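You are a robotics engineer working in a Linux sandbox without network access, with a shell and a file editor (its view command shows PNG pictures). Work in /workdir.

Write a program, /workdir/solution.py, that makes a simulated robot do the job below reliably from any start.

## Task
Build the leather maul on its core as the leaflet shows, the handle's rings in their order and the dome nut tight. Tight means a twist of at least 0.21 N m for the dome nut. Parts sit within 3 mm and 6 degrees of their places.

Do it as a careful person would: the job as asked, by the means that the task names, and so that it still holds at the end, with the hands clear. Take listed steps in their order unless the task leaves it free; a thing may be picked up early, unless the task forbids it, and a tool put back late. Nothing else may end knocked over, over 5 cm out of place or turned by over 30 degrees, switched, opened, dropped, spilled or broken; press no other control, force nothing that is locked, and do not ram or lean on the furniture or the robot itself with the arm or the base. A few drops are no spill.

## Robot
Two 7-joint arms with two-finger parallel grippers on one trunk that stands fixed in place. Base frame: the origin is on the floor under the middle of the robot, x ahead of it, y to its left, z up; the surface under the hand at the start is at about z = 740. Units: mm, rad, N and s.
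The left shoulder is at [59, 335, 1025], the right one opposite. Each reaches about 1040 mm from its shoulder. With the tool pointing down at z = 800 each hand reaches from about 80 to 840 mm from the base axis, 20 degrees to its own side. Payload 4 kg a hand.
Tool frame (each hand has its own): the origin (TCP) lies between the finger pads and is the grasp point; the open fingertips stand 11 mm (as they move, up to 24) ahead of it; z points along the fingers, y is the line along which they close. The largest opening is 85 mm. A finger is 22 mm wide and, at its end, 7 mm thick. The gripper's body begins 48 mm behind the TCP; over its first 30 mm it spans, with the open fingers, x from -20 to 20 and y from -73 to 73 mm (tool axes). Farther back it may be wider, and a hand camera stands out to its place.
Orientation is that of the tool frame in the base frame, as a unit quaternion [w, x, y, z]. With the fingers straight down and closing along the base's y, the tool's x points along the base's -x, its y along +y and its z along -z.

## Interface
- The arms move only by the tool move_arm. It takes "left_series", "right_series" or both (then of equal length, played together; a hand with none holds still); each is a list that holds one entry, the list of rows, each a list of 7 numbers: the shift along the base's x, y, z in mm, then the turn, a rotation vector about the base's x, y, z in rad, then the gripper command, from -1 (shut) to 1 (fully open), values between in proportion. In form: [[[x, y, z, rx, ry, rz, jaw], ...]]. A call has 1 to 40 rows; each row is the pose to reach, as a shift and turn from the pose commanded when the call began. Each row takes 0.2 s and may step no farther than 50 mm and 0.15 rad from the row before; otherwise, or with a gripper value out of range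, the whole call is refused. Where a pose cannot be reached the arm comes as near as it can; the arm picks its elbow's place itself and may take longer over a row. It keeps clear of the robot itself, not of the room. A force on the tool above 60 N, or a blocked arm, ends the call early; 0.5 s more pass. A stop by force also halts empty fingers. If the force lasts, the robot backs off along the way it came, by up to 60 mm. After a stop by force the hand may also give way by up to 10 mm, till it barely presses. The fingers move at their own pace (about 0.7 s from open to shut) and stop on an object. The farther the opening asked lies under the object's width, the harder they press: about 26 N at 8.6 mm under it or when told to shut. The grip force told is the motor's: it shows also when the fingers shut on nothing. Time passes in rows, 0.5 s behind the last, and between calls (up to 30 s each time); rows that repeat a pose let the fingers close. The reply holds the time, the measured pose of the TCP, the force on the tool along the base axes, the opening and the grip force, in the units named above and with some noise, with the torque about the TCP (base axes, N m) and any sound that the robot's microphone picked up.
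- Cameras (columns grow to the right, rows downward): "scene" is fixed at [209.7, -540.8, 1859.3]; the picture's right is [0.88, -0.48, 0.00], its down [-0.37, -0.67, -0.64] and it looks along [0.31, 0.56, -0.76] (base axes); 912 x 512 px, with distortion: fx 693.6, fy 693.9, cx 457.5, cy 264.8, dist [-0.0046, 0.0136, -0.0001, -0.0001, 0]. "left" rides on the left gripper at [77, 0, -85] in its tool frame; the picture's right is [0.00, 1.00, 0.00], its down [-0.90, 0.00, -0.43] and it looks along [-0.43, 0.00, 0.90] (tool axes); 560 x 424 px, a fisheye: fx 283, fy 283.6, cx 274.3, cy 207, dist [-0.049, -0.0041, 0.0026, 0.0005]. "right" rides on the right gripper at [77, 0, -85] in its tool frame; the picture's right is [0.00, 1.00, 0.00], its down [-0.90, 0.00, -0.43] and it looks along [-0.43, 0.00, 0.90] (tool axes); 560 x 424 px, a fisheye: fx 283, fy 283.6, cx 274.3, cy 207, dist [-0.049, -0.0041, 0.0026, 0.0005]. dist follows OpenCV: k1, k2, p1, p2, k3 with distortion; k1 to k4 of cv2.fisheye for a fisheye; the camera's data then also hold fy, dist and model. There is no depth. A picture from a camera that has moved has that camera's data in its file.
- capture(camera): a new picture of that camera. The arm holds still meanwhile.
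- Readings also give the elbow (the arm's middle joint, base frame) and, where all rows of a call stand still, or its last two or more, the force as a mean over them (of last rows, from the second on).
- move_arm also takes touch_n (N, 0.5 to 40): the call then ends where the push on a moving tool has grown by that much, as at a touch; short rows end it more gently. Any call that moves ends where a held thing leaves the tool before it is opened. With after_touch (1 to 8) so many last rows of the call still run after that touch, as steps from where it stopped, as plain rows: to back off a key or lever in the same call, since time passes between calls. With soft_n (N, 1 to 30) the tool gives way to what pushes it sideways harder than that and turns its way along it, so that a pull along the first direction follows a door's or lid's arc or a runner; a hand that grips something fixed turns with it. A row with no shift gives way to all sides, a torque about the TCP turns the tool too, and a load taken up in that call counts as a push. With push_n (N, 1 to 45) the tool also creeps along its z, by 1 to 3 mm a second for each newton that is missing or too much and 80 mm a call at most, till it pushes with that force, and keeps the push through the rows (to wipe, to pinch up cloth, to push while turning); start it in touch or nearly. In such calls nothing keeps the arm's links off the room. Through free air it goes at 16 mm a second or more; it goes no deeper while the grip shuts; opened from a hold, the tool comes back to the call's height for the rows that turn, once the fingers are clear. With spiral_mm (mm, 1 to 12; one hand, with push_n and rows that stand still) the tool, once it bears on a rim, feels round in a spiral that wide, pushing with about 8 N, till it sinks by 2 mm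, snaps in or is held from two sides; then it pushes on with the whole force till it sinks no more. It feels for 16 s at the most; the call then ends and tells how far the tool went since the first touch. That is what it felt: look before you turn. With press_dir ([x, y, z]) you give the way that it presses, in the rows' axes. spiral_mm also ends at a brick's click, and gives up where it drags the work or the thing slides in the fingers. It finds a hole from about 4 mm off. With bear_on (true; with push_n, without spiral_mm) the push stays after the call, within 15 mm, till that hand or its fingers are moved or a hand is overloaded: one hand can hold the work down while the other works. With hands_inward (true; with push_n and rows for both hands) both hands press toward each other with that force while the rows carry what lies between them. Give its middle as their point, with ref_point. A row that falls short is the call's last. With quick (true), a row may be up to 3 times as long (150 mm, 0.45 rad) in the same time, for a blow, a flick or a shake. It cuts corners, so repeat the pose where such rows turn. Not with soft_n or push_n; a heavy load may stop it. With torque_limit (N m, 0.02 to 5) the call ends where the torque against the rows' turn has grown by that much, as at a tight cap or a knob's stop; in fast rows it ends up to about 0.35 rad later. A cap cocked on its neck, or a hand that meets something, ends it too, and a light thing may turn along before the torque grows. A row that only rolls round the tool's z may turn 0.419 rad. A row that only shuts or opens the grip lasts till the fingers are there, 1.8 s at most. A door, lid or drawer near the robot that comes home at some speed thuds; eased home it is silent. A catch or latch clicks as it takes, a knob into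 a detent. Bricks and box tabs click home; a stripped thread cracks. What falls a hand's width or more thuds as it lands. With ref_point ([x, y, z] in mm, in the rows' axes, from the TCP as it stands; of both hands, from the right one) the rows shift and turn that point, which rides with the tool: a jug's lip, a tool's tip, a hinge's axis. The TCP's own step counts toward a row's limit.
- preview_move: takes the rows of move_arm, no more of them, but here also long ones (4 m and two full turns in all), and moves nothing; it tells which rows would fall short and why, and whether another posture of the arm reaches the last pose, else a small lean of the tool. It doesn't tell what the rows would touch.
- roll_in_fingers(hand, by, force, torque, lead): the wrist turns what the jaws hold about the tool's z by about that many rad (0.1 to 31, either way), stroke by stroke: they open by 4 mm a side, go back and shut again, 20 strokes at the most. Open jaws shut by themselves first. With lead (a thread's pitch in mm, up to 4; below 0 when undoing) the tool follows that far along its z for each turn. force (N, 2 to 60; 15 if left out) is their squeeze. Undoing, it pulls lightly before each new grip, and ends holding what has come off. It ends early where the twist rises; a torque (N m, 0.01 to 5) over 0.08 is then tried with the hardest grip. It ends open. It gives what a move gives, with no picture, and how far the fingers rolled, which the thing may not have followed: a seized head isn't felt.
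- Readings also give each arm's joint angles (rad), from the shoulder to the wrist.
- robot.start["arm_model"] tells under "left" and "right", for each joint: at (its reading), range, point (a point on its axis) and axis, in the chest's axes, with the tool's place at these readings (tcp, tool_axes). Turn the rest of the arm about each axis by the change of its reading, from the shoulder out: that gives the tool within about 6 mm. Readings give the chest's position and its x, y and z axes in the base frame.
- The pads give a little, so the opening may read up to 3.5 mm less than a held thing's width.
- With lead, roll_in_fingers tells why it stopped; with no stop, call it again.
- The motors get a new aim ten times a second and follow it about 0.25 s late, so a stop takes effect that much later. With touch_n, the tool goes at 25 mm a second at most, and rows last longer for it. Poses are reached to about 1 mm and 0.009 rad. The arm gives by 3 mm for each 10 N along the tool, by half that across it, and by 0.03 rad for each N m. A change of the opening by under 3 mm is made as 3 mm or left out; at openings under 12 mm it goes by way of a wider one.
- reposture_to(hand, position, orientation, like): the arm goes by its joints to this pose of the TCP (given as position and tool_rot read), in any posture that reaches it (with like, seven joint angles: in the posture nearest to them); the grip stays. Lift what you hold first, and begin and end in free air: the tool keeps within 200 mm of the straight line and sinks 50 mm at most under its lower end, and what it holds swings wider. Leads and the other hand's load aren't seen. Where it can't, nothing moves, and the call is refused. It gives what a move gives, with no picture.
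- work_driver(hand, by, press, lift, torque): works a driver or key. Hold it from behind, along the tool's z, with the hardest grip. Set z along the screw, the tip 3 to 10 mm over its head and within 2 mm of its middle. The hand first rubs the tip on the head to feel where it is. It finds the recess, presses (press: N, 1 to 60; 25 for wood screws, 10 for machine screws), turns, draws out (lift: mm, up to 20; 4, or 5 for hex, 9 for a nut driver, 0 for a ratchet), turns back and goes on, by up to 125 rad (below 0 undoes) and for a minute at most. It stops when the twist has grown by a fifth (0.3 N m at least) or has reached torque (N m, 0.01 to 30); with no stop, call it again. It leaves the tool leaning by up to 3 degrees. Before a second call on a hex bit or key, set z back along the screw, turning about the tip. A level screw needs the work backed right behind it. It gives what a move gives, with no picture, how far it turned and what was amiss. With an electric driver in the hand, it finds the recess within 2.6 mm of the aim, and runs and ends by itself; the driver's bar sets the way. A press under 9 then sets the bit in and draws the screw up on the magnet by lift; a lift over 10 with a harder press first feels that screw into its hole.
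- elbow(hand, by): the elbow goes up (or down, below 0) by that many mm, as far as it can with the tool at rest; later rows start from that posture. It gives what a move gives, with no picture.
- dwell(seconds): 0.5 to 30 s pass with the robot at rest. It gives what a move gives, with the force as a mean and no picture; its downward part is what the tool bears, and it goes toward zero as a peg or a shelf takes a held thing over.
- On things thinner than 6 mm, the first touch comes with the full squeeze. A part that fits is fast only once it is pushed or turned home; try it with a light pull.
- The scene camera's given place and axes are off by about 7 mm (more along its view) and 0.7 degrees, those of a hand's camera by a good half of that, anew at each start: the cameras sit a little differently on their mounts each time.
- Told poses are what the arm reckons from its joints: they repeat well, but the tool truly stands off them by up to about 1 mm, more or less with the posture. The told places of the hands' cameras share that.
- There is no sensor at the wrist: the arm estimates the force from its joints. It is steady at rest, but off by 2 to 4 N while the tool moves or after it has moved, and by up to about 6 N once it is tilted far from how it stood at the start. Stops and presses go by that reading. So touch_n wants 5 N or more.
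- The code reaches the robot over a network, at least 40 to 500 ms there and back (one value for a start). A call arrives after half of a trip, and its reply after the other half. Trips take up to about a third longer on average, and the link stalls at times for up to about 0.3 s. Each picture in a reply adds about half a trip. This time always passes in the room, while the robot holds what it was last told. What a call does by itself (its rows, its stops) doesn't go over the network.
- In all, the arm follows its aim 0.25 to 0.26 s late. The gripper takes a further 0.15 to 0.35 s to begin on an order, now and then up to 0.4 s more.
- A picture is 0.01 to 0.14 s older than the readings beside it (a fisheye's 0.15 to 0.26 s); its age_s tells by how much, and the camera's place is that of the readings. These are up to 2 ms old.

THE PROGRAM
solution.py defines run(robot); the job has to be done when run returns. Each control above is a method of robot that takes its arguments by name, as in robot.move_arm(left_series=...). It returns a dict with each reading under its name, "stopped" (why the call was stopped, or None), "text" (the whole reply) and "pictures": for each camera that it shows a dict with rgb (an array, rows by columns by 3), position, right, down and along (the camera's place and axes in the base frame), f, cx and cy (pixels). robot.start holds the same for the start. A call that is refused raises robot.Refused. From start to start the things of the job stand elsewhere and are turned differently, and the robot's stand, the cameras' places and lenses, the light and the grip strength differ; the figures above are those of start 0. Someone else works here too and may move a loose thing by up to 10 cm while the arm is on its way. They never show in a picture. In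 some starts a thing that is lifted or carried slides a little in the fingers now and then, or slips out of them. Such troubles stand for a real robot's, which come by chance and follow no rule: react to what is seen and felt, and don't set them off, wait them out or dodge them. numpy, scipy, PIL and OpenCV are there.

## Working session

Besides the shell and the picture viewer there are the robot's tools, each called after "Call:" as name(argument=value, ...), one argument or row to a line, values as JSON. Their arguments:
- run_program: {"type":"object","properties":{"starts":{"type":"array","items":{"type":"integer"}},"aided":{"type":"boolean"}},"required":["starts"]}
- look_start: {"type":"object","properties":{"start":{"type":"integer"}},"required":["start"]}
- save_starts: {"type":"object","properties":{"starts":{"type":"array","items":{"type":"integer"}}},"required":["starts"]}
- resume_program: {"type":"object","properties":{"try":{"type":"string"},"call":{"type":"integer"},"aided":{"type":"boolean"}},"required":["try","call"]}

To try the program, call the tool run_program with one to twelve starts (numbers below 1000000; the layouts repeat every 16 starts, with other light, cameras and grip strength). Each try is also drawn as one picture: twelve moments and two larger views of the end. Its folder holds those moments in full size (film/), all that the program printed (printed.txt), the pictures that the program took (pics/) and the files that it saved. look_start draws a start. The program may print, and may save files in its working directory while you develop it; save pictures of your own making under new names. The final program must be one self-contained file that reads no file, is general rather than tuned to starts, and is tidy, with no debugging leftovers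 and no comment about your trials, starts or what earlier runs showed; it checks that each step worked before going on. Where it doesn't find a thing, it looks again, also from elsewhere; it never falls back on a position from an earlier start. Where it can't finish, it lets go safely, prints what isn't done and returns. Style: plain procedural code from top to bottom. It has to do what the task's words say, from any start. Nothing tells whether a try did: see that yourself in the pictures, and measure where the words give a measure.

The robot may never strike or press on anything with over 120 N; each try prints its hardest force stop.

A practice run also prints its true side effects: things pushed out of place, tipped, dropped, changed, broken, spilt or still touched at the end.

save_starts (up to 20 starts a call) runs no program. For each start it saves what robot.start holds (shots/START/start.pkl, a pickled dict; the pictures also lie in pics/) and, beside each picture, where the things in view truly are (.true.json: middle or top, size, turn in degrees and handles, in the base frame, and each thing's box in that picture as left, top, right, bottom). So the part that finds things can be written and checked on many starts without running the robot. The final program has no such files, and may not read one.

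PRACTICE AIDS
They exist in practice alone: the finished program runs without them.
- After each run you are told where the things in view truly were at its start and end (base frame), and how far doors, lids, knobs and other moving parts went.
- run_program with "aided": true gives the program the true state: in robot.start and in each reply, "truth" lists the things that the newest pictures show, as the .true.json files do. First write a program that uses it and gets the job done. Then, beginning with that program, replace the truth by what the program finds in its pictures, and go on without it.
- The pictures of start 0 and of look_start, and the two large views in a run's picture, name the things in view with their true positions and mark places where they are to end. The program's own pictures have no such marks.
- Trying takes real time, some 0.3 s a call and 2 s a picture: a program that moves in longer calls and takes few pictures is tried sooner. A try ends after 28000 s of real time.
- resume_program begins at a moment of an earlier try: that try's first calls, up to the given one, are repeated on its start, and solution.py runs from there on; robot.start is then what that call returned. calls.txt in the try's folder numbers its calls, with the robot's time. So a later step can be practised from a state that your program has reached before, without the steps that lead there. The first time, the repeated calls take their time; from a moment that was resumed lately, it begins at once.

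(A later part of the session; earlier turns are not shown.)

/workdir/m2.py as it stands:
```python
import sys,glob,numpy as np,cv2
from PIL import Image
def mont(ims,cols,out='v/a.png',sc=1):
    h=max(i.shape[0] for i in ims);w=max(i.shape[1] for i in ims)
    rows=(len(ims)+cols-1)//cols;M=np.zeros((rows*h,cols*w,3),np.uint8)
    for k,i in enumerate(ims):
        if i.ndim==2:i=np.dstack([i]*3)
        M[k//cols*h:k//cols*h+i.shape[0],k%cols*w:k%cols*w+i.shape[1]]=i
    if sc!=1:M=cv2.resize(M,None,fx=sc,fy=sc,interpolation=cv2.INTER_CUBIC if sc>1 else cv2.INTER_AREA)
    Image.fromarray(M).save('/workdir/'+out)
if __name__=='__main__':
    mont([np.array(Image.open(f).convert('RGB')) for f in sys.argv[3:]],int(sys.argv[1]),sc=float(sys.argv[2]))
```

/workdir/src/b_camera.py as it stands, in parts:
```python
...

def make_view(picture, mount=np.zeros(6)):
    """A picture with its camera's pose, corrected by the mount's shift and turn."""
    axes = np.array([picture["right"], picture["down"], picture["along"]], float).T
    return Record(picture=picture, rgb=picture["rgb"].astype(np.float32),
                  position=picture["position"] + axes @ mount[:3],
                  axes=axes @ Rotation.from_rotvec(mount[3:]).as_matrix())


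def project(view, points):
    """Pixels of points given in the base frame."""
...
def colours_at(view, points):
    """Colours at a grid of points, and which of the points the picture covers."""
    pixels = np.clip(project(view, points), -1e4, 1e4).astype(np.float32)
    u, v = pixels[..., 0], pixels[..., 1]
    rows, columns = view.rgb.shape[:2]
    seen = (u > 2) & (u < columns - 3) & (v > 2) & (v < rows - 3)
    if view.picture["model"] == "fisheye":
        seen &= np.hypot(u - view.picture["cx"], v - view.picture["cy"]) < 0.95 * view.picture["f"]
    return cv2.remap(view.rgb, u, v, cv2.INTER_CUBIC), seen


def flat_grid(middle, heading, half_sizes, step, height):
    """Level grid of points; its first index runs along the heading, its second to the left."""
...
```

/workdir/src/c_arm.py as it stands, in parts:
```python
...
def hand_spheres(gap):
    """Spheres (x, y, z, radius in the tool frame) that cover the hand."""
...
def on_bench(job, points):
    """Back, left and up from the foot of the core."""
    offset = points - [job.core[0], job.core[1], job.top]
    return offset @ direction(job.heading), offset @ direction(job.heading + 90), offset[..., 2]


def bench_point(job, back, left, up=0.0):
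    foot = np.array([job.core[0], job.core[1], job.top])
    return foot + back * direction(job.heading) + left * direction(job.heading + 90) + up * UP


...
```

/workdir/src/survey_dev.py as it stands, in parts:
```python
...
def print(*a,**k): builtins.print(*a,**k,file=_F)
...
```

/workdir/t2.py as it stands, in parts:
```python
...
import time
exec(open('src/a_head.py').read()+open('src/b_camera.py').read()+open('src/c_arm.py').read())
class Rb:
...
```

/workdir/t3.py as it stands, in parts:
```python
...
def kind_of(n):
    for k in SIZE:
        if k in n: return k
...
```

View /workdir/v/a.png

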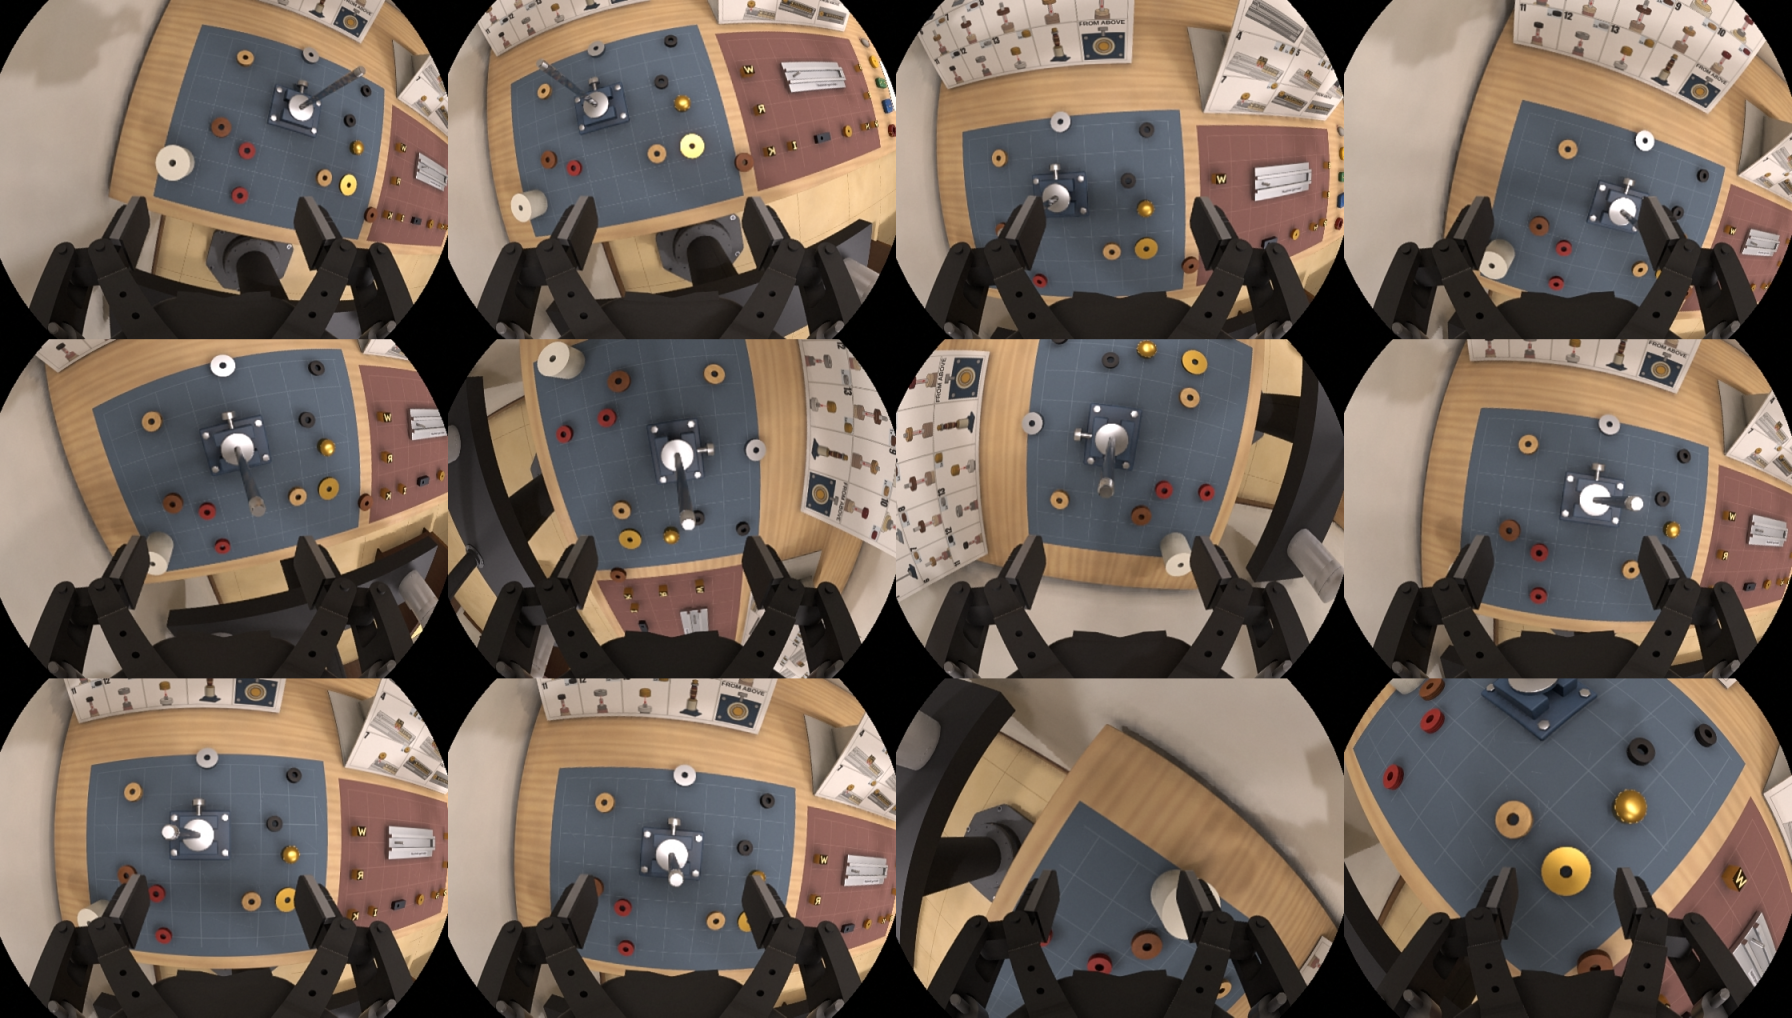

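```bash
cd /workdir && python - <<'E'
s=open('src/b_camera.py').read()
s=s.replace('''    return Record(picture=picture, rgb=picture["rgb"].astype(np.float32),
''','''    return Record(picture=picture, rgb=picture["rgb"].astype(np.float32), hidden=hidden,
''').replace('''def make_view(picture, mount=np.zeros(6)):
    """A picture with its camera's pose, corrected by the mount's shift and turn."""''','''def make_view(picture, mount=np.zeros(6), hidden=None):
    """A picture with its camera's pose, corrected by the mount's shift and turn.

    `hidden` marks the pixels that the hand itself takes up."""''')
s=s.replace('''    return cv2.remap(view.rgb, u, v, cv2.INTER_CUBIC), seen''','''    if view.hidden is not None:
        seen &= cv2.remap(view.hidden, u, v, cv2.INTER_NEAREST) == 0
    return np.maximum(cv2.remap(view.rgb, u, v, cv2.INTER_CUBIC), 0), seen''')
open('src/b_camera.py','w').write(s)
E
cat > src/d_see.py <<'E'


# ---------------------------------------------------------------- seeing round things

def hand_shadow(view, position, rotation, gap):
    """The pixels that the fingers and the gripper's body cover."""
    hidden = np.zeros(view.rgb.shape[:2], np.uint8)
    for *centre, radius in hand_spheres(gap):
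        if centre[2] > -70:
            point = position + rotation @ centre
            size = view.picture["f"] * np.arcsin(radius / np.linalg.norm(point - view.position))
            cv2.circle(hidden, np.int32(project(view, point)).tolist(), int(size), 1, -1)
    return hidden


def circle_scores(view, grid, step, radii):
    """For each radius and grid point, how well the edges round the point run along that circle."""
    rgb, seen = colours_at(view, grid)
    logs = cv2.GaussianBlur(np.log(rgb + 20), (0, 0), 0.8)
    d0, d1 = np.gradient(logs, axis=(0, 1))
    weight = seen / ((d0 ** 2 + d1 ** 2).sum(-1) + 0.035 ** 2)
    even = np.float32((d0 ** 2 - d1 ** 2).sum(-1) * weight)
    odd = np.float32((2 * d0 * d1).sum(-1) * weight)
    scores = []
    for radius in radii:
        half = int(radius / step) + 3
        a, b = np.mgrid[-half:half + 1, -half:half + 1]
        band = np.exp(-(np.hypot(a, b) - radius / step) ** 2 / 1.5)
        band, angle = band / band.sum(), 2 * np.arctan2(b, a)
        scores.append(cv2.filter2D(even, -1, band * np.cos(angle))
                      + cv2.filter2D(odd, -1, band * np.sin(angle)))
    return np.array(scores)


def fit_circle(view, centre, radius, span=2.5):
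    """Fit a level circle to the edge near a guess.  Gives centre, radius and the share that fits."""
    centre = np.array(centre, float)
    angles = np.radians(np.arange(0, 360, 5))
    spokes = np.stack([np.cos(angles), np.sin(angles), 0 * angles], -1)
    terms = np.c_[spokes[:, :2], np.ones(len(spokes))]
    pixel = np.linalg.norm(centre - view.position) / view.picture["f"]
    for reach in (span, 1.5 * pixel + 0.5, 1.2 * pixel + 0.3):
        offsets = np.linspace(-reach, reach, 31)
        points = centre + spokes[:, None] * (radius + offsets)[:, None]
        (inner, seen), (outer, _) = (colours_at(view, points + spokes[:, None] * side * pixel)
                                     for side in (-0.7, 0.7))
        contrast = np.linalg.norm(np.sqrt(outer + 10) - np.sqrt(inner + 10), axis=-1)
        contrast = cv2.blur(np.vstack([contrast[-1:], contrast, contrast[:1]]), (3, 3))[1:-1]
        peak = contrast.argmax(1)
        valid = seen.all(1) & (peak > 0) & (peak < len(offsets) - 1) & (contrast.max(1) > 0.25)
        if valid.sum() < 15:
            return centre, radius, 0.0
        weights = valid * 1.0
        for _ in range(8):
            change = np.linalg.lstsq(terms * weights[:, None], offsets[peak] * weights, rcond=None)[0]
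            errors = (offsets[peak] - terms @ change) / pixel
            weights = valid / np.sqrt(1 + (errors / 0.3) ** 2)
        centre[:2] += change[:2]
        radius += change[2]
    return centre, radius, np.mean(valid & (abs(errors) < 0.5))


def band_colour(view, centre, inner, outer):
    """The median colour between two radii."""
    angles = np.radians(np.arange(0, 360, 10))
    spokes = np.stack([np.cos(angles), np.sin(angles), 0 * angles], -1)
    rgb, seen = colours_at(view, centre + spokes[:, None] * np.linspace(inner, outer, 5)[:, None])
    return np.median(rgb[seen] if seen.any() else rgb[:, 0], axis=0)


def peaks(score, floor, apart):
    """Indices of the local maxima above a floor."""
    highest = cv2.dilate(score, np.ones((2 * apart + 1,) * 2, np.uint8))
    return zip(*np.nonzero((score == highest) & (score > floor)))
E
cat > ld.py <<'E'
from t3 import *
from m2 import mont
import glob
LOGS=sorted(glob.glob('runs/011_*/log.pkl'))+sorted(glob.glob('runs/010_*/log.pkl'))
def src():
    return ''.join(open(f'src/{f}.py').read() for f in ('a_head','b_camera','c_arm','d_see','e_plan'))
def tparts(e): return [(kind_of(t['name']),np.array([*t['centre'][:2],740.])) for t in e['truth'] if kind_of(t['name'])]
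E
cat > p1.py <<'E'
from ld import *
exec(src())
D=pickle.load(open(LOGS[int(sys.argv[1])],'rb'));ims=[]
for e in D['log'][:3]:
    v=make_view(e['picture']);v.hidden=hand_shadow(v,e['position'],e['rotation'],e['gap'])
    t=time.time();g=flat_grid(D['core'],D['heading'],(260,300),1.25,751)
    S=circle_scores(v,g,1.25,[5.2,13,14.5,16,17.75,21]);print(time.time()-t)
    rgb,seen=colours_at(v,g);rgb=np.clip(rgb*(0.5+0.5*seen[...,None]),0,255).astype(np.uint8)
    sc=S[1:].max(0)
    for a in peaks(sc,0.35,10):
        c,r,q=fit_circle(v,g[a],[13,14.5,16,17.75,21][S[1:,a[0],a[1]].argmax()])
        k=min(tparts(e),key=lambda p:np.linalg.norm(p[1][:2]-c[:2]))
        print(k[0] if np.linalg.norm(k[1][:2]-c[:2])<15 else '--',(c[:2]-k[1][:2]).round(1),'score %.2f hole %.2f r %.1f q %.2f'%(sc[a],S[0,a[0]-1:a[0]+2,a[1]-1:a[1]+2].max(),r,q))
    ims+=[rgb[::-1,::-1],np.clip(sc*255,0,255).astype(np.uint8)[::-1,::-1]]
mont(ims[::2]+ims[1::2],3)
E
python p1.py 3
```

```text
0.22166752815246582
-- [-61.9  16. ] score 0.39 hole 0.10 r 16.4 q 0.40
-- [-158.2   19.8] score 0.36 hole 0.00 r 20.3 q 0.31
-- [-61.4 114.4] score 0.35 hole 0.01 r 16.3 q 0.43
pommel [5.8 1.5] score 0.47 hole 0.31 r 18.5 q 0.44
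-- [ 50.6 -33.6] score 0.38 hole 0.03 r 15.7 q 0.44
-- [ 80.  -33.8] score 0.38 hole 0.06 r 15.7 q 0.44
-- [ 82.1 -83.2] score 0.49 hole 0.48 r 12.3 q 0.47
-- [102.7 -33.7] score 0.36 hole 0.01 r 16.3 q 0.44
nut [6.7 2.9] score 0.79 hole 0.65 r 12.8 q 0.50
red [5.7 0.7] score 0.90 hole 0.95 r 14.4 q 0.94
black [5.9 3. ] score 0.82 hole 0.77 r 14.0 q 0.79
beige [6.7 1.5] score 0.87 hole 0.95 r 16.2 q 0.90
-- [-95.5 -54.5] score 0.38 hole 0.02 r 15.3 q 0.44
-- [ -80.3 -102.8] score 0.47 hole 0.35 r 13.7 q 0.38
-- [ -77.9 -126.7] score 0.38 hole 0.30 r 8.3 q 0.57
-- [-77.3 -54.6] score 0.37 hole 0.08 r 15.3 q 0.44
beige [6.6 2. ] score 0.95 hole 0.95 r 16.3 q 1.00
-- [-58.4 -54.8] score 0.40 hole 0.05 r 16.6 q 0.49
black [5.6 3.2] score 0.82 hole 0.66 r 14.5 q 0.54
-- [ -31.9 -103.2] score 0.35 hole 0.23 r 13.0 q 0.43
-- [-21.3 -55. ] score 0.39 hole 0.05 r 16.6 q 0.42
-- [   3.4 -100.9] score 0.52 hole 0.31 r 12.8 q 0.47
-- [   4.2 -123.4] score 0.45 hole 0.04 r 10.3 q 0.67
-- [  4.7 -55.2] score 0.41 hole -0.03 r 15.7 q 0.58
guard [5.1 3.4] score 0.94 hole 0.97 r 21.2 q 1.00
-- [ 54.6 105.5] score 0.52 hole 0.15 r 16.4 q 0.31
red [5.9 1.3] score 0.90 hole 0.87 r 15.7 q 0.69
-- [  28.3 -118.3] score 0.37 hole 0.40 r 12.5 q 0.47
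-- [ 38.9 -55.2] score 0.37 hole 0.04 r 15.4 q 0.53
head [ 0.1 -8.5] score 0.41 hole 0.15 r 18.2 q 0.32
-- [ 60.5 -55.6] score 0.44 hole 0.09 r 15.6 q 0.47
-- [ 80.5 -55.9] score 0.38 hole 0.08 r 16.0 q 0.49
brown [8.3 2. ] score 0.85 hole 0.95 r 17.5 q 1.00
-- [42.7 22.8] score 0.36 hole 0.09 r 26.8 q 0.29
-- [135.1 -22.8] score 0.35 hole 0.02 r 15.7 q 0.44
-- [137.7 -50.3] score 0.38 hole 0.25 r 13.6 q 0.40
-- [ 153.9 -126.1] score 0.35 hole 0.33 r 11.8 q 0.58
0.17311835289001465
-- [-30.6  -5.5] score 0.40 hole 0.03 r 14.4 q 0.57
-- [-59.3 -31.9] score 0.39 hole 0.05 r 15.1 q 0.35
-- [-104.1   85.1] score 0.36 hole 0.02 r 15.0 q 0.38
brown [ 6.  -0.7] score 0.83 hole 0.91 r 17.3 q 0.79
-- [-69.5  13.6] score 0.36 hole 0.01 r 20.2 q 0.38
pommel [ 5.5 -0.4] score 0.94 hole 0.97 r 18.3 q 0.99
-- [ 49.7 -42.5] score 0.37 hole 0.05 r 16.6 q 0.29
-- [ 78.6 -95. ] score 0.36 hole 0.27 r 11.1 q 0.31
-- [ 79.9 -42.8] score 0.39 hole 0.04 r 15.9 q 0.44
-- [101.5 -42.8] score 0.39 hole 0.05 r 16.4 q 0.42
nut [6.8 1.4] score 0.90 hole 0.61 r 14.4 q 0.71
red [ 6.1 -0.6] score 0.89 hole 0.86 r 14.4 q 0.82
black [ 5.7 -1.1] score 0.85 hole 0.68 r 13.4 q 1.00
beige [6.7 0.6] score 0.70 hole 0.94 r 16.0 q 0.97
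-- [-93.9 -63.4] score 0.39 hole 0.05 r 15.3 q 0.32
-- [ -80.3 -116.7] score 0.37 hole 0.22 r 12.4 q 0.47
-- [-79.2 -63.3] score 0.36 hole 0.06 r 15.9 q 0.47
beige [6.7 1.5] score 0.95 hole 0.96 r 16.2 q 1.00
-- [-57.2 -63.6] score 0.37 hole 0.05 r 15.7 q 0.46
black [ 5.8 -0.6] score 0.83 hole 0.67 r 13.6 q 0.92
-- [21.8 83.1] score 0.39 hole 0.34 r 13.1 q 0.51
-- [-23.7 -63. ] score 0.38 hole 0.02 r 15.5 q 0.44
-- [  -7.9 -108.5] score 0.52 hole 0.13 r 16.2 q 0.39
-- [   2.6 -107.3] score 0.35 hole 0.25 r 13.5 q 0.53Traceback (most recent call last):
  File "/workdir/p1.py", line 13, in <module>
    print(k[0] if np.linalg.norm(k[1][:2]-c[:2])<15 else '--',(c[:2]-k[1][:2]).round(1),'score %.2f hole %.2f r %.1f q %.2f'%(sc[a],S[0,a[0]-1:a[0]+2,a[1]-1:a[1]+2].max(),r,q))
                                                                                                                                    ~~~~~~~~~~~~~~~~~~~~~~~~~~~~~~~~~~~~^^
    return umr_maximum(a, axis, None, out, keepdims, initial, where)
ValueError: zero-size array to reduction operation maximum which has no identity
```

View /workdir/v/a.png

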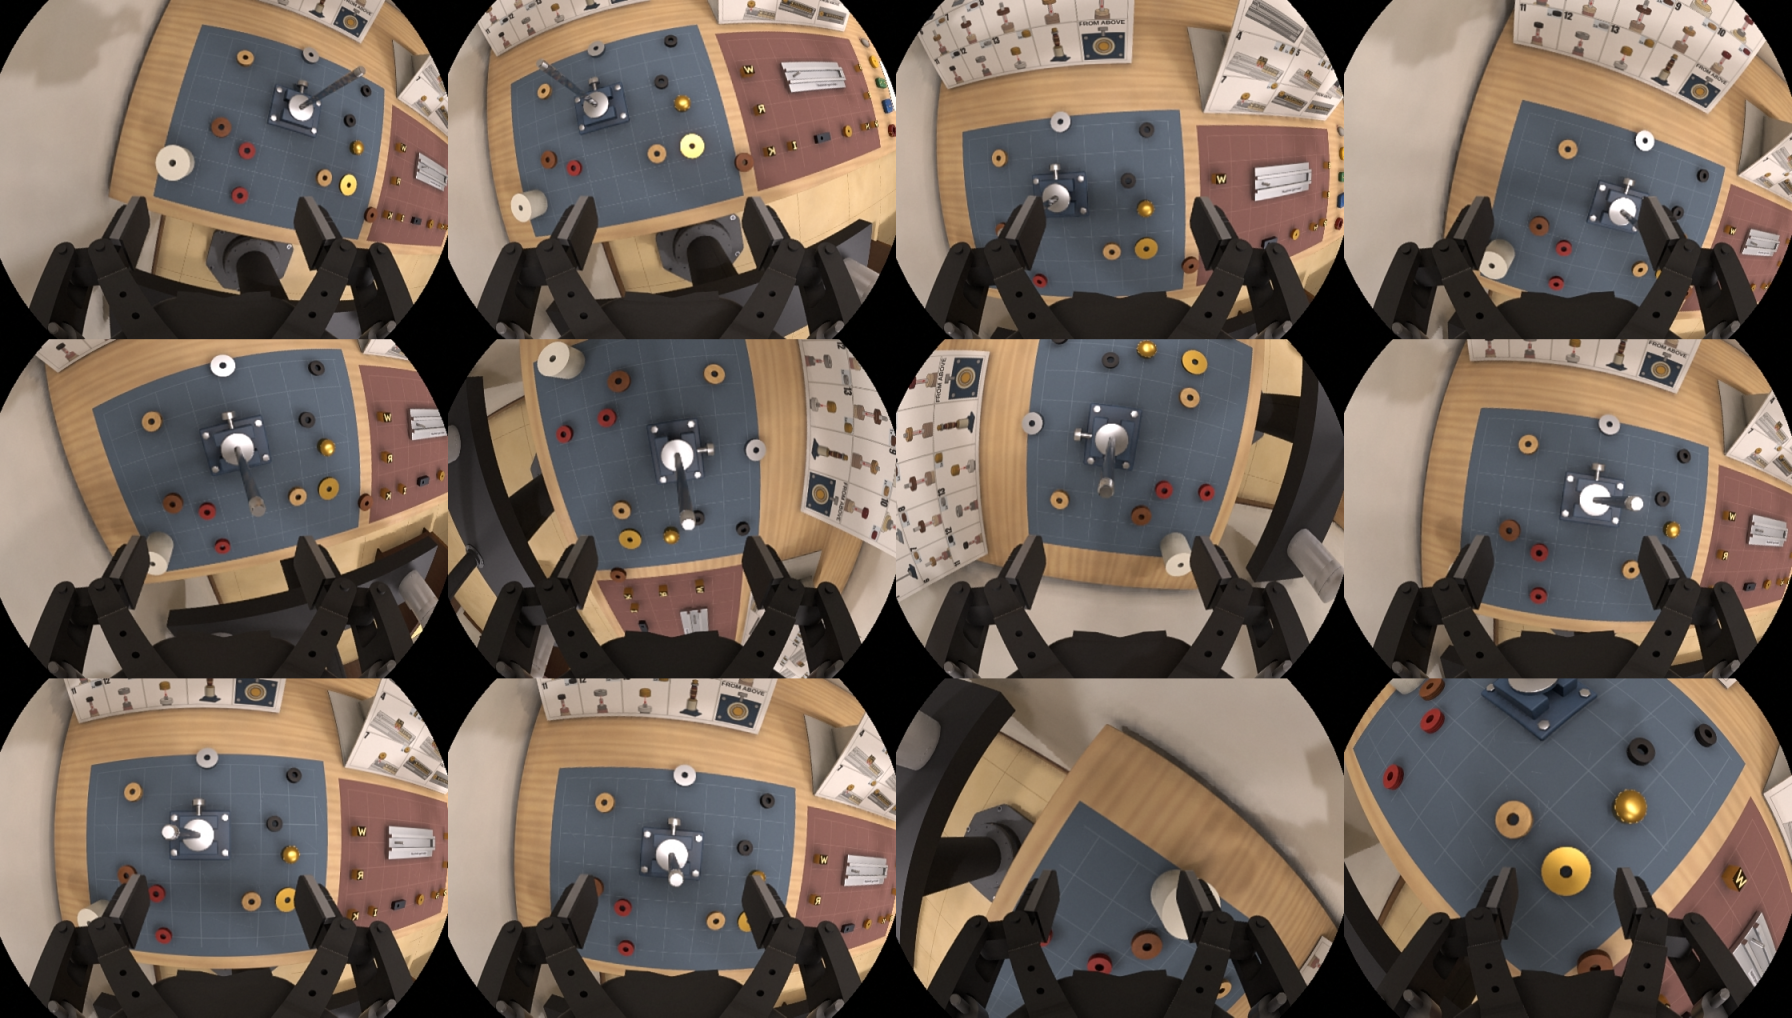

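```bash
cd /workdir && cat > p2.py <<'E'
from ld import *
exec(src())
from multiprocessing import Pool
RAD=[13,14.5,16,17.75,21]
def work(f):
    D=pickle.load(open(f,'rb'));out=[]
    job=Record(core=D['core'],heading=D['heading'],top=740)
    for n,e in enumerate(D['log']):
        v=make_view(e['picture']);v.hidden=hand_shadow(v,e['position'],e['rotation'],e['gap'])
        rgb,seen=colours_at(v,flat_grid(bench_point(job,-40,0),job.heading,(160,200),4,740))
        mat=np.median(rgb[seen],axis=0) if seen.sum()>300 else np.full(3,np.nan)
        hov=e['tag']!='survey'
        for z,rad in ((751,RAD),(804,[27])):
            step=0.7 if hov else 1.25
            g=flat_grid(e['position'],0,(130,130),step,z) if hov else flat_grid(D['core'],D['heading'],(260,300),step,z)
            S=circle_scores(v,g,step,[5.2]+rad);sc=S[1:].max(0);hole=cv2.dilate(S[0],np.ones((3,3)))
            for a in peaks(sc,0.5,10):
                c,r,q=fit_circle(v,g[a],rad[S[1:,a[0],a[1]].argmax()])
                b,l,_=on_bench(job,c)
                if np.hypot(b,l)<50: continue
                k=min(tparts(e),key=lambda p:np.linalg.norm(p[1][:2]-c[:2]))
                ok=np.linalg.norm(k[1][:2]-c[:2])<15 and (k[0]=='head')==(z==804)
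                d=c-v.position
                out.append(dict(f=f,n=n,hov=hov,z=z,kind=k[0] if ok else '--',score=sc[a],hole=hole[a],r=r,q=q,col=band_colour(v,c,7,r-2),mid=band_colour(v,c,0,2.5),mat=mat,ang=np.degrees(np.arctan2(np.hypot(*d[:2]),-d[2])),b=b,l=l,c=c))
    return out
if __name__=='__main__':
    with Pool(2) as p: R=sum(p.map(work,LOGS),[])
    pickle.dump(R,open('spots.pkl','wb'))
E
time OMP_NUM_THREADS=1 python p2.py; cat > p3.py <<'E'
import pickle,numpy as np
np.set_printoptions(precision=2,suppress=True,linewidth=200)
R=pickle.load(open('spots.pkl','rb'))
M={f:np.nanmedian([o['mat'] for o in R if o['f']==f and not o['hov']],axis=0) for f in set(o['f'] for o in R)}
for f in sorted(M): print(f,M[f],np.nanstd([o['mat'] for o in R if o['f']==f],axis=0))
P=lambda x:np.percentile(x,[0,2,50,98,100])
for k in ['head','guard','black','red','beige','brown','pommel','nut']:
  for hov in (False,True):
    O=[o for o in R if o['kind']==k and o['hov']==hov and o['ang']<38 and o['score']>0.6]
    L=np.array([np.log((o['col']+3)/(M[o['f']]+3)) for o in O]);Mi=np.array([np.log((o['mid'].sum()+9)/(o['col'].sum()+9)) for o in O])
    print(k,hov,len(O),'score',P([o['score'] for o in O])[[1,2]],'hole',P([o['hole'] for o in O])[[0,1,2,4]],'r',P([o['r'] for o in O])[1:4],'q',P([o['q'] for o in O])[1:3])
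    print('      G',P(L[:,1]),'R-G',P(L[:,0]-L[:,1]),'G-B',P(L[:,1]-L[:,2]),'mid',P(Mi)[[0,2,4]])
for o in R:
    if o['kind']=='--' and o['score']>0.6 and o['l']>-275: print(o['f'][9:17],o['n'],o['z'],'%.2f hole %.2f r %.1f q %.2f b %d l %d ang %d'%(o['score'],o['hole'],o['r'],o['q'],o['b'],o['l'],o['ang']))
E
python p3.py | cut -c1-220 | head -90
```

```text
runs/010_start11/log.pkl [83.74 89.52 89.77] [4.53 4.81 5.  ]
runs/010_start2/log.pkl [ 90.13  98.85 104.86] [5.13 5.58 6.02]
runs/010_start7/log.pkl [75.59 89.29 96.23] [4.52 5.24 5.65]
runs/011_start1/log.pkl [83.08 89.28 97.74] [4.54 4.94 5.94]
runs/011_start10/log.pkl [82.39 90.54 95.82] [4.79 5.21 5.36]
runs/011_start12/log.pkl [86.08 90.04 88.56] [6.37 6.76 6.92]
runs/011_start13/log.pkl [73.88 80.35 80.06] [4.43 4.92 4.96]
runs/011_start14/log.pkl [81.62 87.43 90.07] [4.65 5.02 5.28]
runs/011_start15/log.pkl [75.35 84.23 92.38] [5.93 6.66 7.35]
runs/011_start3/log.pkl [ 94.45 100.67 102.45] [5.1  5.42 5.65]
runs/011_start4/log.pkl [74.56 83.1  91.  ] [4.99 5.55 6.1 ]
runs/011_start5/log.pkl [73.07 78.78 82.98] [5.73 6.31 6.88]
runs/011_start6/log.pkl [70.44 79.49 83.33] [3.8  4.2  4.59]
runs/011_start8/log.pkl [69.03 76.21 79.8 ] [4.47 4.94 5.36]
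runs/011_start9/log.pkl [ 81.49  93.22 104.72] [5.02 5.68 6.45]
head False 91 score [0.75 0.92] hole [0.93 0.93 0.96 0.98] r [26.85 27.62 28.23] q [0.79 0.97]
      G [0.61 0.65 0.83 1.02 1.07] R-G [0.06 0.1  0.15 0.16 0.16] G-B [0.11 0.13 0.18 0.2  0.2 ] mid [-3.54 -1.43 -0.9 ]
head True 15 score [0.71 0.92] hole [0.94 0.94 0.97 0.99] r [26.35 27.38 28.08] q [0.89 0.96]
      G [0.53 0.54 0.66 0.87 0.89] R-G [0.14 0.15 0.16 0.16 0.16] G-B [0.18 0.18 0.19 0.21 0.21] mid [-1.97 -1.81 -1.04]
guard False 121 score [0.72 0.94] hole [0.34 0.81 0.95 0.98] r [20.72 21.3  21.77] q [0.74 1.  ]
      G [0.16 0.18 0.53 1.02 1.1 ] R-G [0.05 0.07 0.34 0.4  0.4 ] G-B [0.29 0.4  0.92 1.05 1.07] mid [-2.26 -1.27 -0.59]
guard True 33 score [0.61 0.92] hole [0.69 0.84 0.96 0.98] r [20.31 21.06 21.93] q [0.68 1.  ]
      G [0.08 0.11 0.4  1.02 1.02] R-G [0.05 0.11 0.37 0.4  0.41] G-B [0.35 0.48 1.   1.11 1.11] mid [-2.38 -1.29 -0.47]
black False 252 score [0.76 0.85] hole [0.13 0.16 0.58 0.97] r [12.93 13.96 14.98] q [0.4  0.74]
      G [-1.42 -0.89 -0.57 -0.32  1.02] R-G [0.08 0.14 0.16 0.21 0.21] G-B [0.09 0.1  0.12 0.18 0.19] mid [-3.18 -0.28  0.7 ]
black True 68 score [0.67 0.82] hole [0.19 0.32 0.81 0.97] r [12.16 13.28 14.7 ] q [0.34 0.83]
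      G [-1.5  -1.3  -0.72 -0.4  -0.39] R-G [0.15 0.16 0.18 0.21 0.21] G-B [0.11 0.11 0.15 0.17 0.18] mid [-2.45 -0.94  0.82]
red False 252 score [0.67 0.88] hole [0.07 0.49 0.92 0.97] r [13.97 14.54 16.01] q [0.53 0.88]
      G [-1.24 -0.74 -0.44 -0.19 -0.12] R-G [0.86 0.89 0.98 1.06 1.19] G-B [0.11 0.13 0.16 0.2  0.22] mid [-2.31 -0.88  0.78]
red True 79 score [0.73 0.89] hole [-0.04  0.83  0.95  0.98] r [13.98 14.68 15.31] q [0.63 0.92]
      G [-0.97 -0.84 -0.57 -0.28 -0.2 ] R-G [0.91 0.91 1.02 1.1  1.12] G-B [0.13 0.14 0.17 0.23 0.25] mid [-2.75 -1.52  0.22]
beige False 220 score [0.66 0.95] hole [0.05 0.91 0.95 0.98] r [15.68 16.23 16.64] q [0.77 1.  ]
      G [0.28 0.35 0.52 0.77 1.05] R-G [0.07 0.3  0.32 0.35 0.36] G-B [0.03 0.44 0.48 0.51 0.52] mid [-2.4  -1.42  0.  ]
beige True 67 score [0.65 0.93] hole [0.87 0.9  0.97 0.98] r [15.51 16.34 16.82] q [0.67 0.99]
      G [0.02 0.11 0.45 0.71 0.73] R-G [0.31 0.31 0.33 0.37 0.38] G-B [0.46 0.47 0.51 0.54 0.56] mid [-3.21 -1.53 -1.06]
brown False 203 score [0.67 0.86] hole [0.03 0.57 0.93 0.97] r [16.87 17.43 18.4 ] q [0.65 0.92]
      G [-0.59 -0.49 -0.24  0.01  0.83] R-G [0.08 0.5  0.55 0.58 0.59] G-B [0.02 0.38 0.46 0.54 0.57] mid [-2.69 -1.07  0.  ]
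brown True 54 score [0.64 0.88] hole [0.67 0.81 0.93 0.98] r [16.88 17.57 18.38] q [0.71 0.95]
      G [-0.8  -0.63 -0.31 -0.08 -0.07] R-G [0.52 0.53 0.55 0.58 0.6 ] G-B [0.4  0.41 0.46 0.53 0.62] mid [-2.91 -0.98 -0.23]
pommel False 116 score [0.75 0.93] hole [0.88 0.94 0.96 0.98] r [17.95 18.5  19.17] q [0.76 1.  ]
      G [0.26 0.33 0.71 1.06 1.08] R-G [0.07 0.07 0.13 0.15 0.16] G-B [0.03 0.04 0.1  0.16 0.17] mid [-3.25 -1.66 -1.01]
pommel True 32 score [0.62 0.78] hole [0.7  0.74 0.97 0.98] r [17.74 18.53 19.32] q [0.88 1.  ]
      G [-0.05  0.01  0.64  1.04  1.05] R-G [0.07 0.09 0.13 0.15 0.15] G-B [0.03 0.05 0.11 0.16 0.17] mid [-3.22 -1.75 -1.29]
nut False 118 score [0.75 0.83] hole [-0.03  0.16  0.55  0.8 ] r [12.77 14.22 15.43] q [0.49 0.71]
      G [-0.28 -0.01  0.18  0.32  0.35] R-G [0.34 0.38 0.41 0.43 0.43] G-B [0.84 0.91 1.03 1.1  1.11] mid [0.13 0.64 0.9 ]
nut True 37 score [0.63 0.86] hole [-0.1  -0.02  0.35  0.75] r [14.1  14.84 15.64] q [0.48 0.79]
      G [-0.06 -0.03  0.13  0.32  0.33] R-G [0.39 0.4  0.41 0.43 0.43] G-B [1.02 1.02 1.06 1.13 1.13] mid [-0.22  0.47  0.87]
start1/l 7 751 0.69 hole 0.21 r 10.9 q 0.99 b 9 l -78 ang 18
start1/l 8 804 0.62 hole 0.00 r 26.4 q 0.42 b 234 l -106 ang 39
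start10/ 0 751 0.64 hole 0.41 r 20.5 q 0.44 b 242 l -88 ang 46
start10/ 0 804 0.64 hole -0.04 r 26.3 q 0.31 b 190 l -70 ang 46
start10/ 1 751 0.74 hole 0.42 r 20.5 q 0.53 b 241 l -75 ang 43
start10/ 2 751 0.87 hole 0.54 r 18.5 q 0.68 b 235 l -77 ang 25
start10/ 3 751 0.67 hole 0.36 r 12.9 q 0.56 b -87 l -126 ang 36
start10/ 3 751 0.73 hole 0.41 r 17.3 q 0.47 b 238 l -95 ang 35
start10/ 5 751 0.82 hole 0.17 r 11.4 q 1.00 b -18 l -120 ang 29
start10/ 5 751 0.76 hole 0.40 r 20.2 q 0.53 b 240 l -95 ang 40
start10/ 6 751 0.74 hole 0.39 r 20.8 q 0.71 b 247 l -77 ang 36
start10/ 7 751 0.79 hole 0.43 r 21.0 q 0.38 b 241 l -85 ang 37
start10/ 7 804 0.60 hole -0.02 r 25.5 q 0.49 b 212 l -61 ang 38
start10/ 8 751 0.76 hole 0.39 r 14.9 q 0.29 b -15 l 68 ang 17
start10/ 8 751 0.87 hole 0.49 r 21.2 q 0.68 b 241 l -79 ang 34
start10/ 9 751 0.77 hole 0.34 r 14.4 q 0.56 b -55 l 12 ang 13
start10/ 9 751 0.87 hole 0.45 r 21.4 q 0.42 b 240 l -83 ang 32
start10/ 18 751 0.86 hole 0.11 r 14.4 q 0.72 b 232 l -80 ang 24
start12/ 4 751 0.67 hole 0.22 r 14.6 q 0.44 b -75 l -13 ang 23
start12/ 5 751 0.76 hole 0.05 r 11.8 q 1.00 b 35 l -119 ang 29
start12/ 7 751 0.74 hole 0.12 r 11.1 q 1.00 b 37 l -71 ang 18
start12/ 8 751 0.65 hole 0.30 r 12.7 q 0.60 b 40 l 50 ang 15
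start13/ 5 751 0.80 hole 0.10 r 11.8 q 0.99 b 12 l -107 ang 27
start13/ 7 751 0.80 hole 0.09 r 11.1 q 0.92 b 12 l -55 ang 15
start13/ 8 751 0.75 hole 0.27 r 14.9 q 0.36 b 11 l 66 ang 16
start14/ 0 804 0.60 hole 0.00 r 26.4 q 0.42 b 215 l -68 ang 48
start14/ 4 751 0.62 hole 0.08 r 13.3 q 0.81 b -126 l 24 ang 30
start14/ 5 804 0.62 hole -0.02 r 26.1 q 0.43 b 221 l -68 ang 42
start14/ 6 751 0.62 hole 0.10 r 13.1 q 0.71 b -2 l 137 ang 30
start14/ 7 804 0.63 hole 0.01 r 25.9 q 0.49 b 223 l -73 ang 39
start14/ 8 751 0.71 hole 0.29 r 17.1 q 0.38 b 0 l 87 ang 19
start14/ 9 751 0.79 hole 0.40 r 13.6 q 0.76 b -48 l 22 ang 13
start14/ 12 751 0.70 hole 0.41 r 15.9 q 0.42 b 248 l -83 ang 21
start15/ 2 751 0.70 hole 0.38 r 15.5 q 0.50 b 247 l -150 ang 26
start15/ 5 751 0.91 hole 0.08 r 12.3 q 1.00 b 11 l -120 ang 29
start15/ 5 804 0.62 hole -0.01 r 27.5 q 0.39 b 207 l -137 ang 45
start15/ 6 751 0.73 hole 0.01 r 12.7 q 0.57 b 16 l 101 ang 25
start15/ 7 751 0.62 hole -0.05 r 11.0 q 0.97 b 20 l -71 ang 17
start15/ 7 804 0.64 hole -0.02 r 27.1 q 0.47 b 213 l -144 ang 43
start15/ 7 804 0.60 hole 0.09 r 26.9 q 0.35 b 230 l -132 ang 43
start15/ 8 751 0.74 hole 0.25 r 13.7 q 0.62 b 20 l 65 ang 16
start15/ 8 804 0.61 hole -0.01 r 26.9 q 0.42 b 215 l -148 ang 38
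start15/ 9 804 0.62 hole 0.04 r 26.5 q 0.46 b 230 l -133 ang 38
real	0m42.110s
user	1m17.988s
sys	0m0.869s
```

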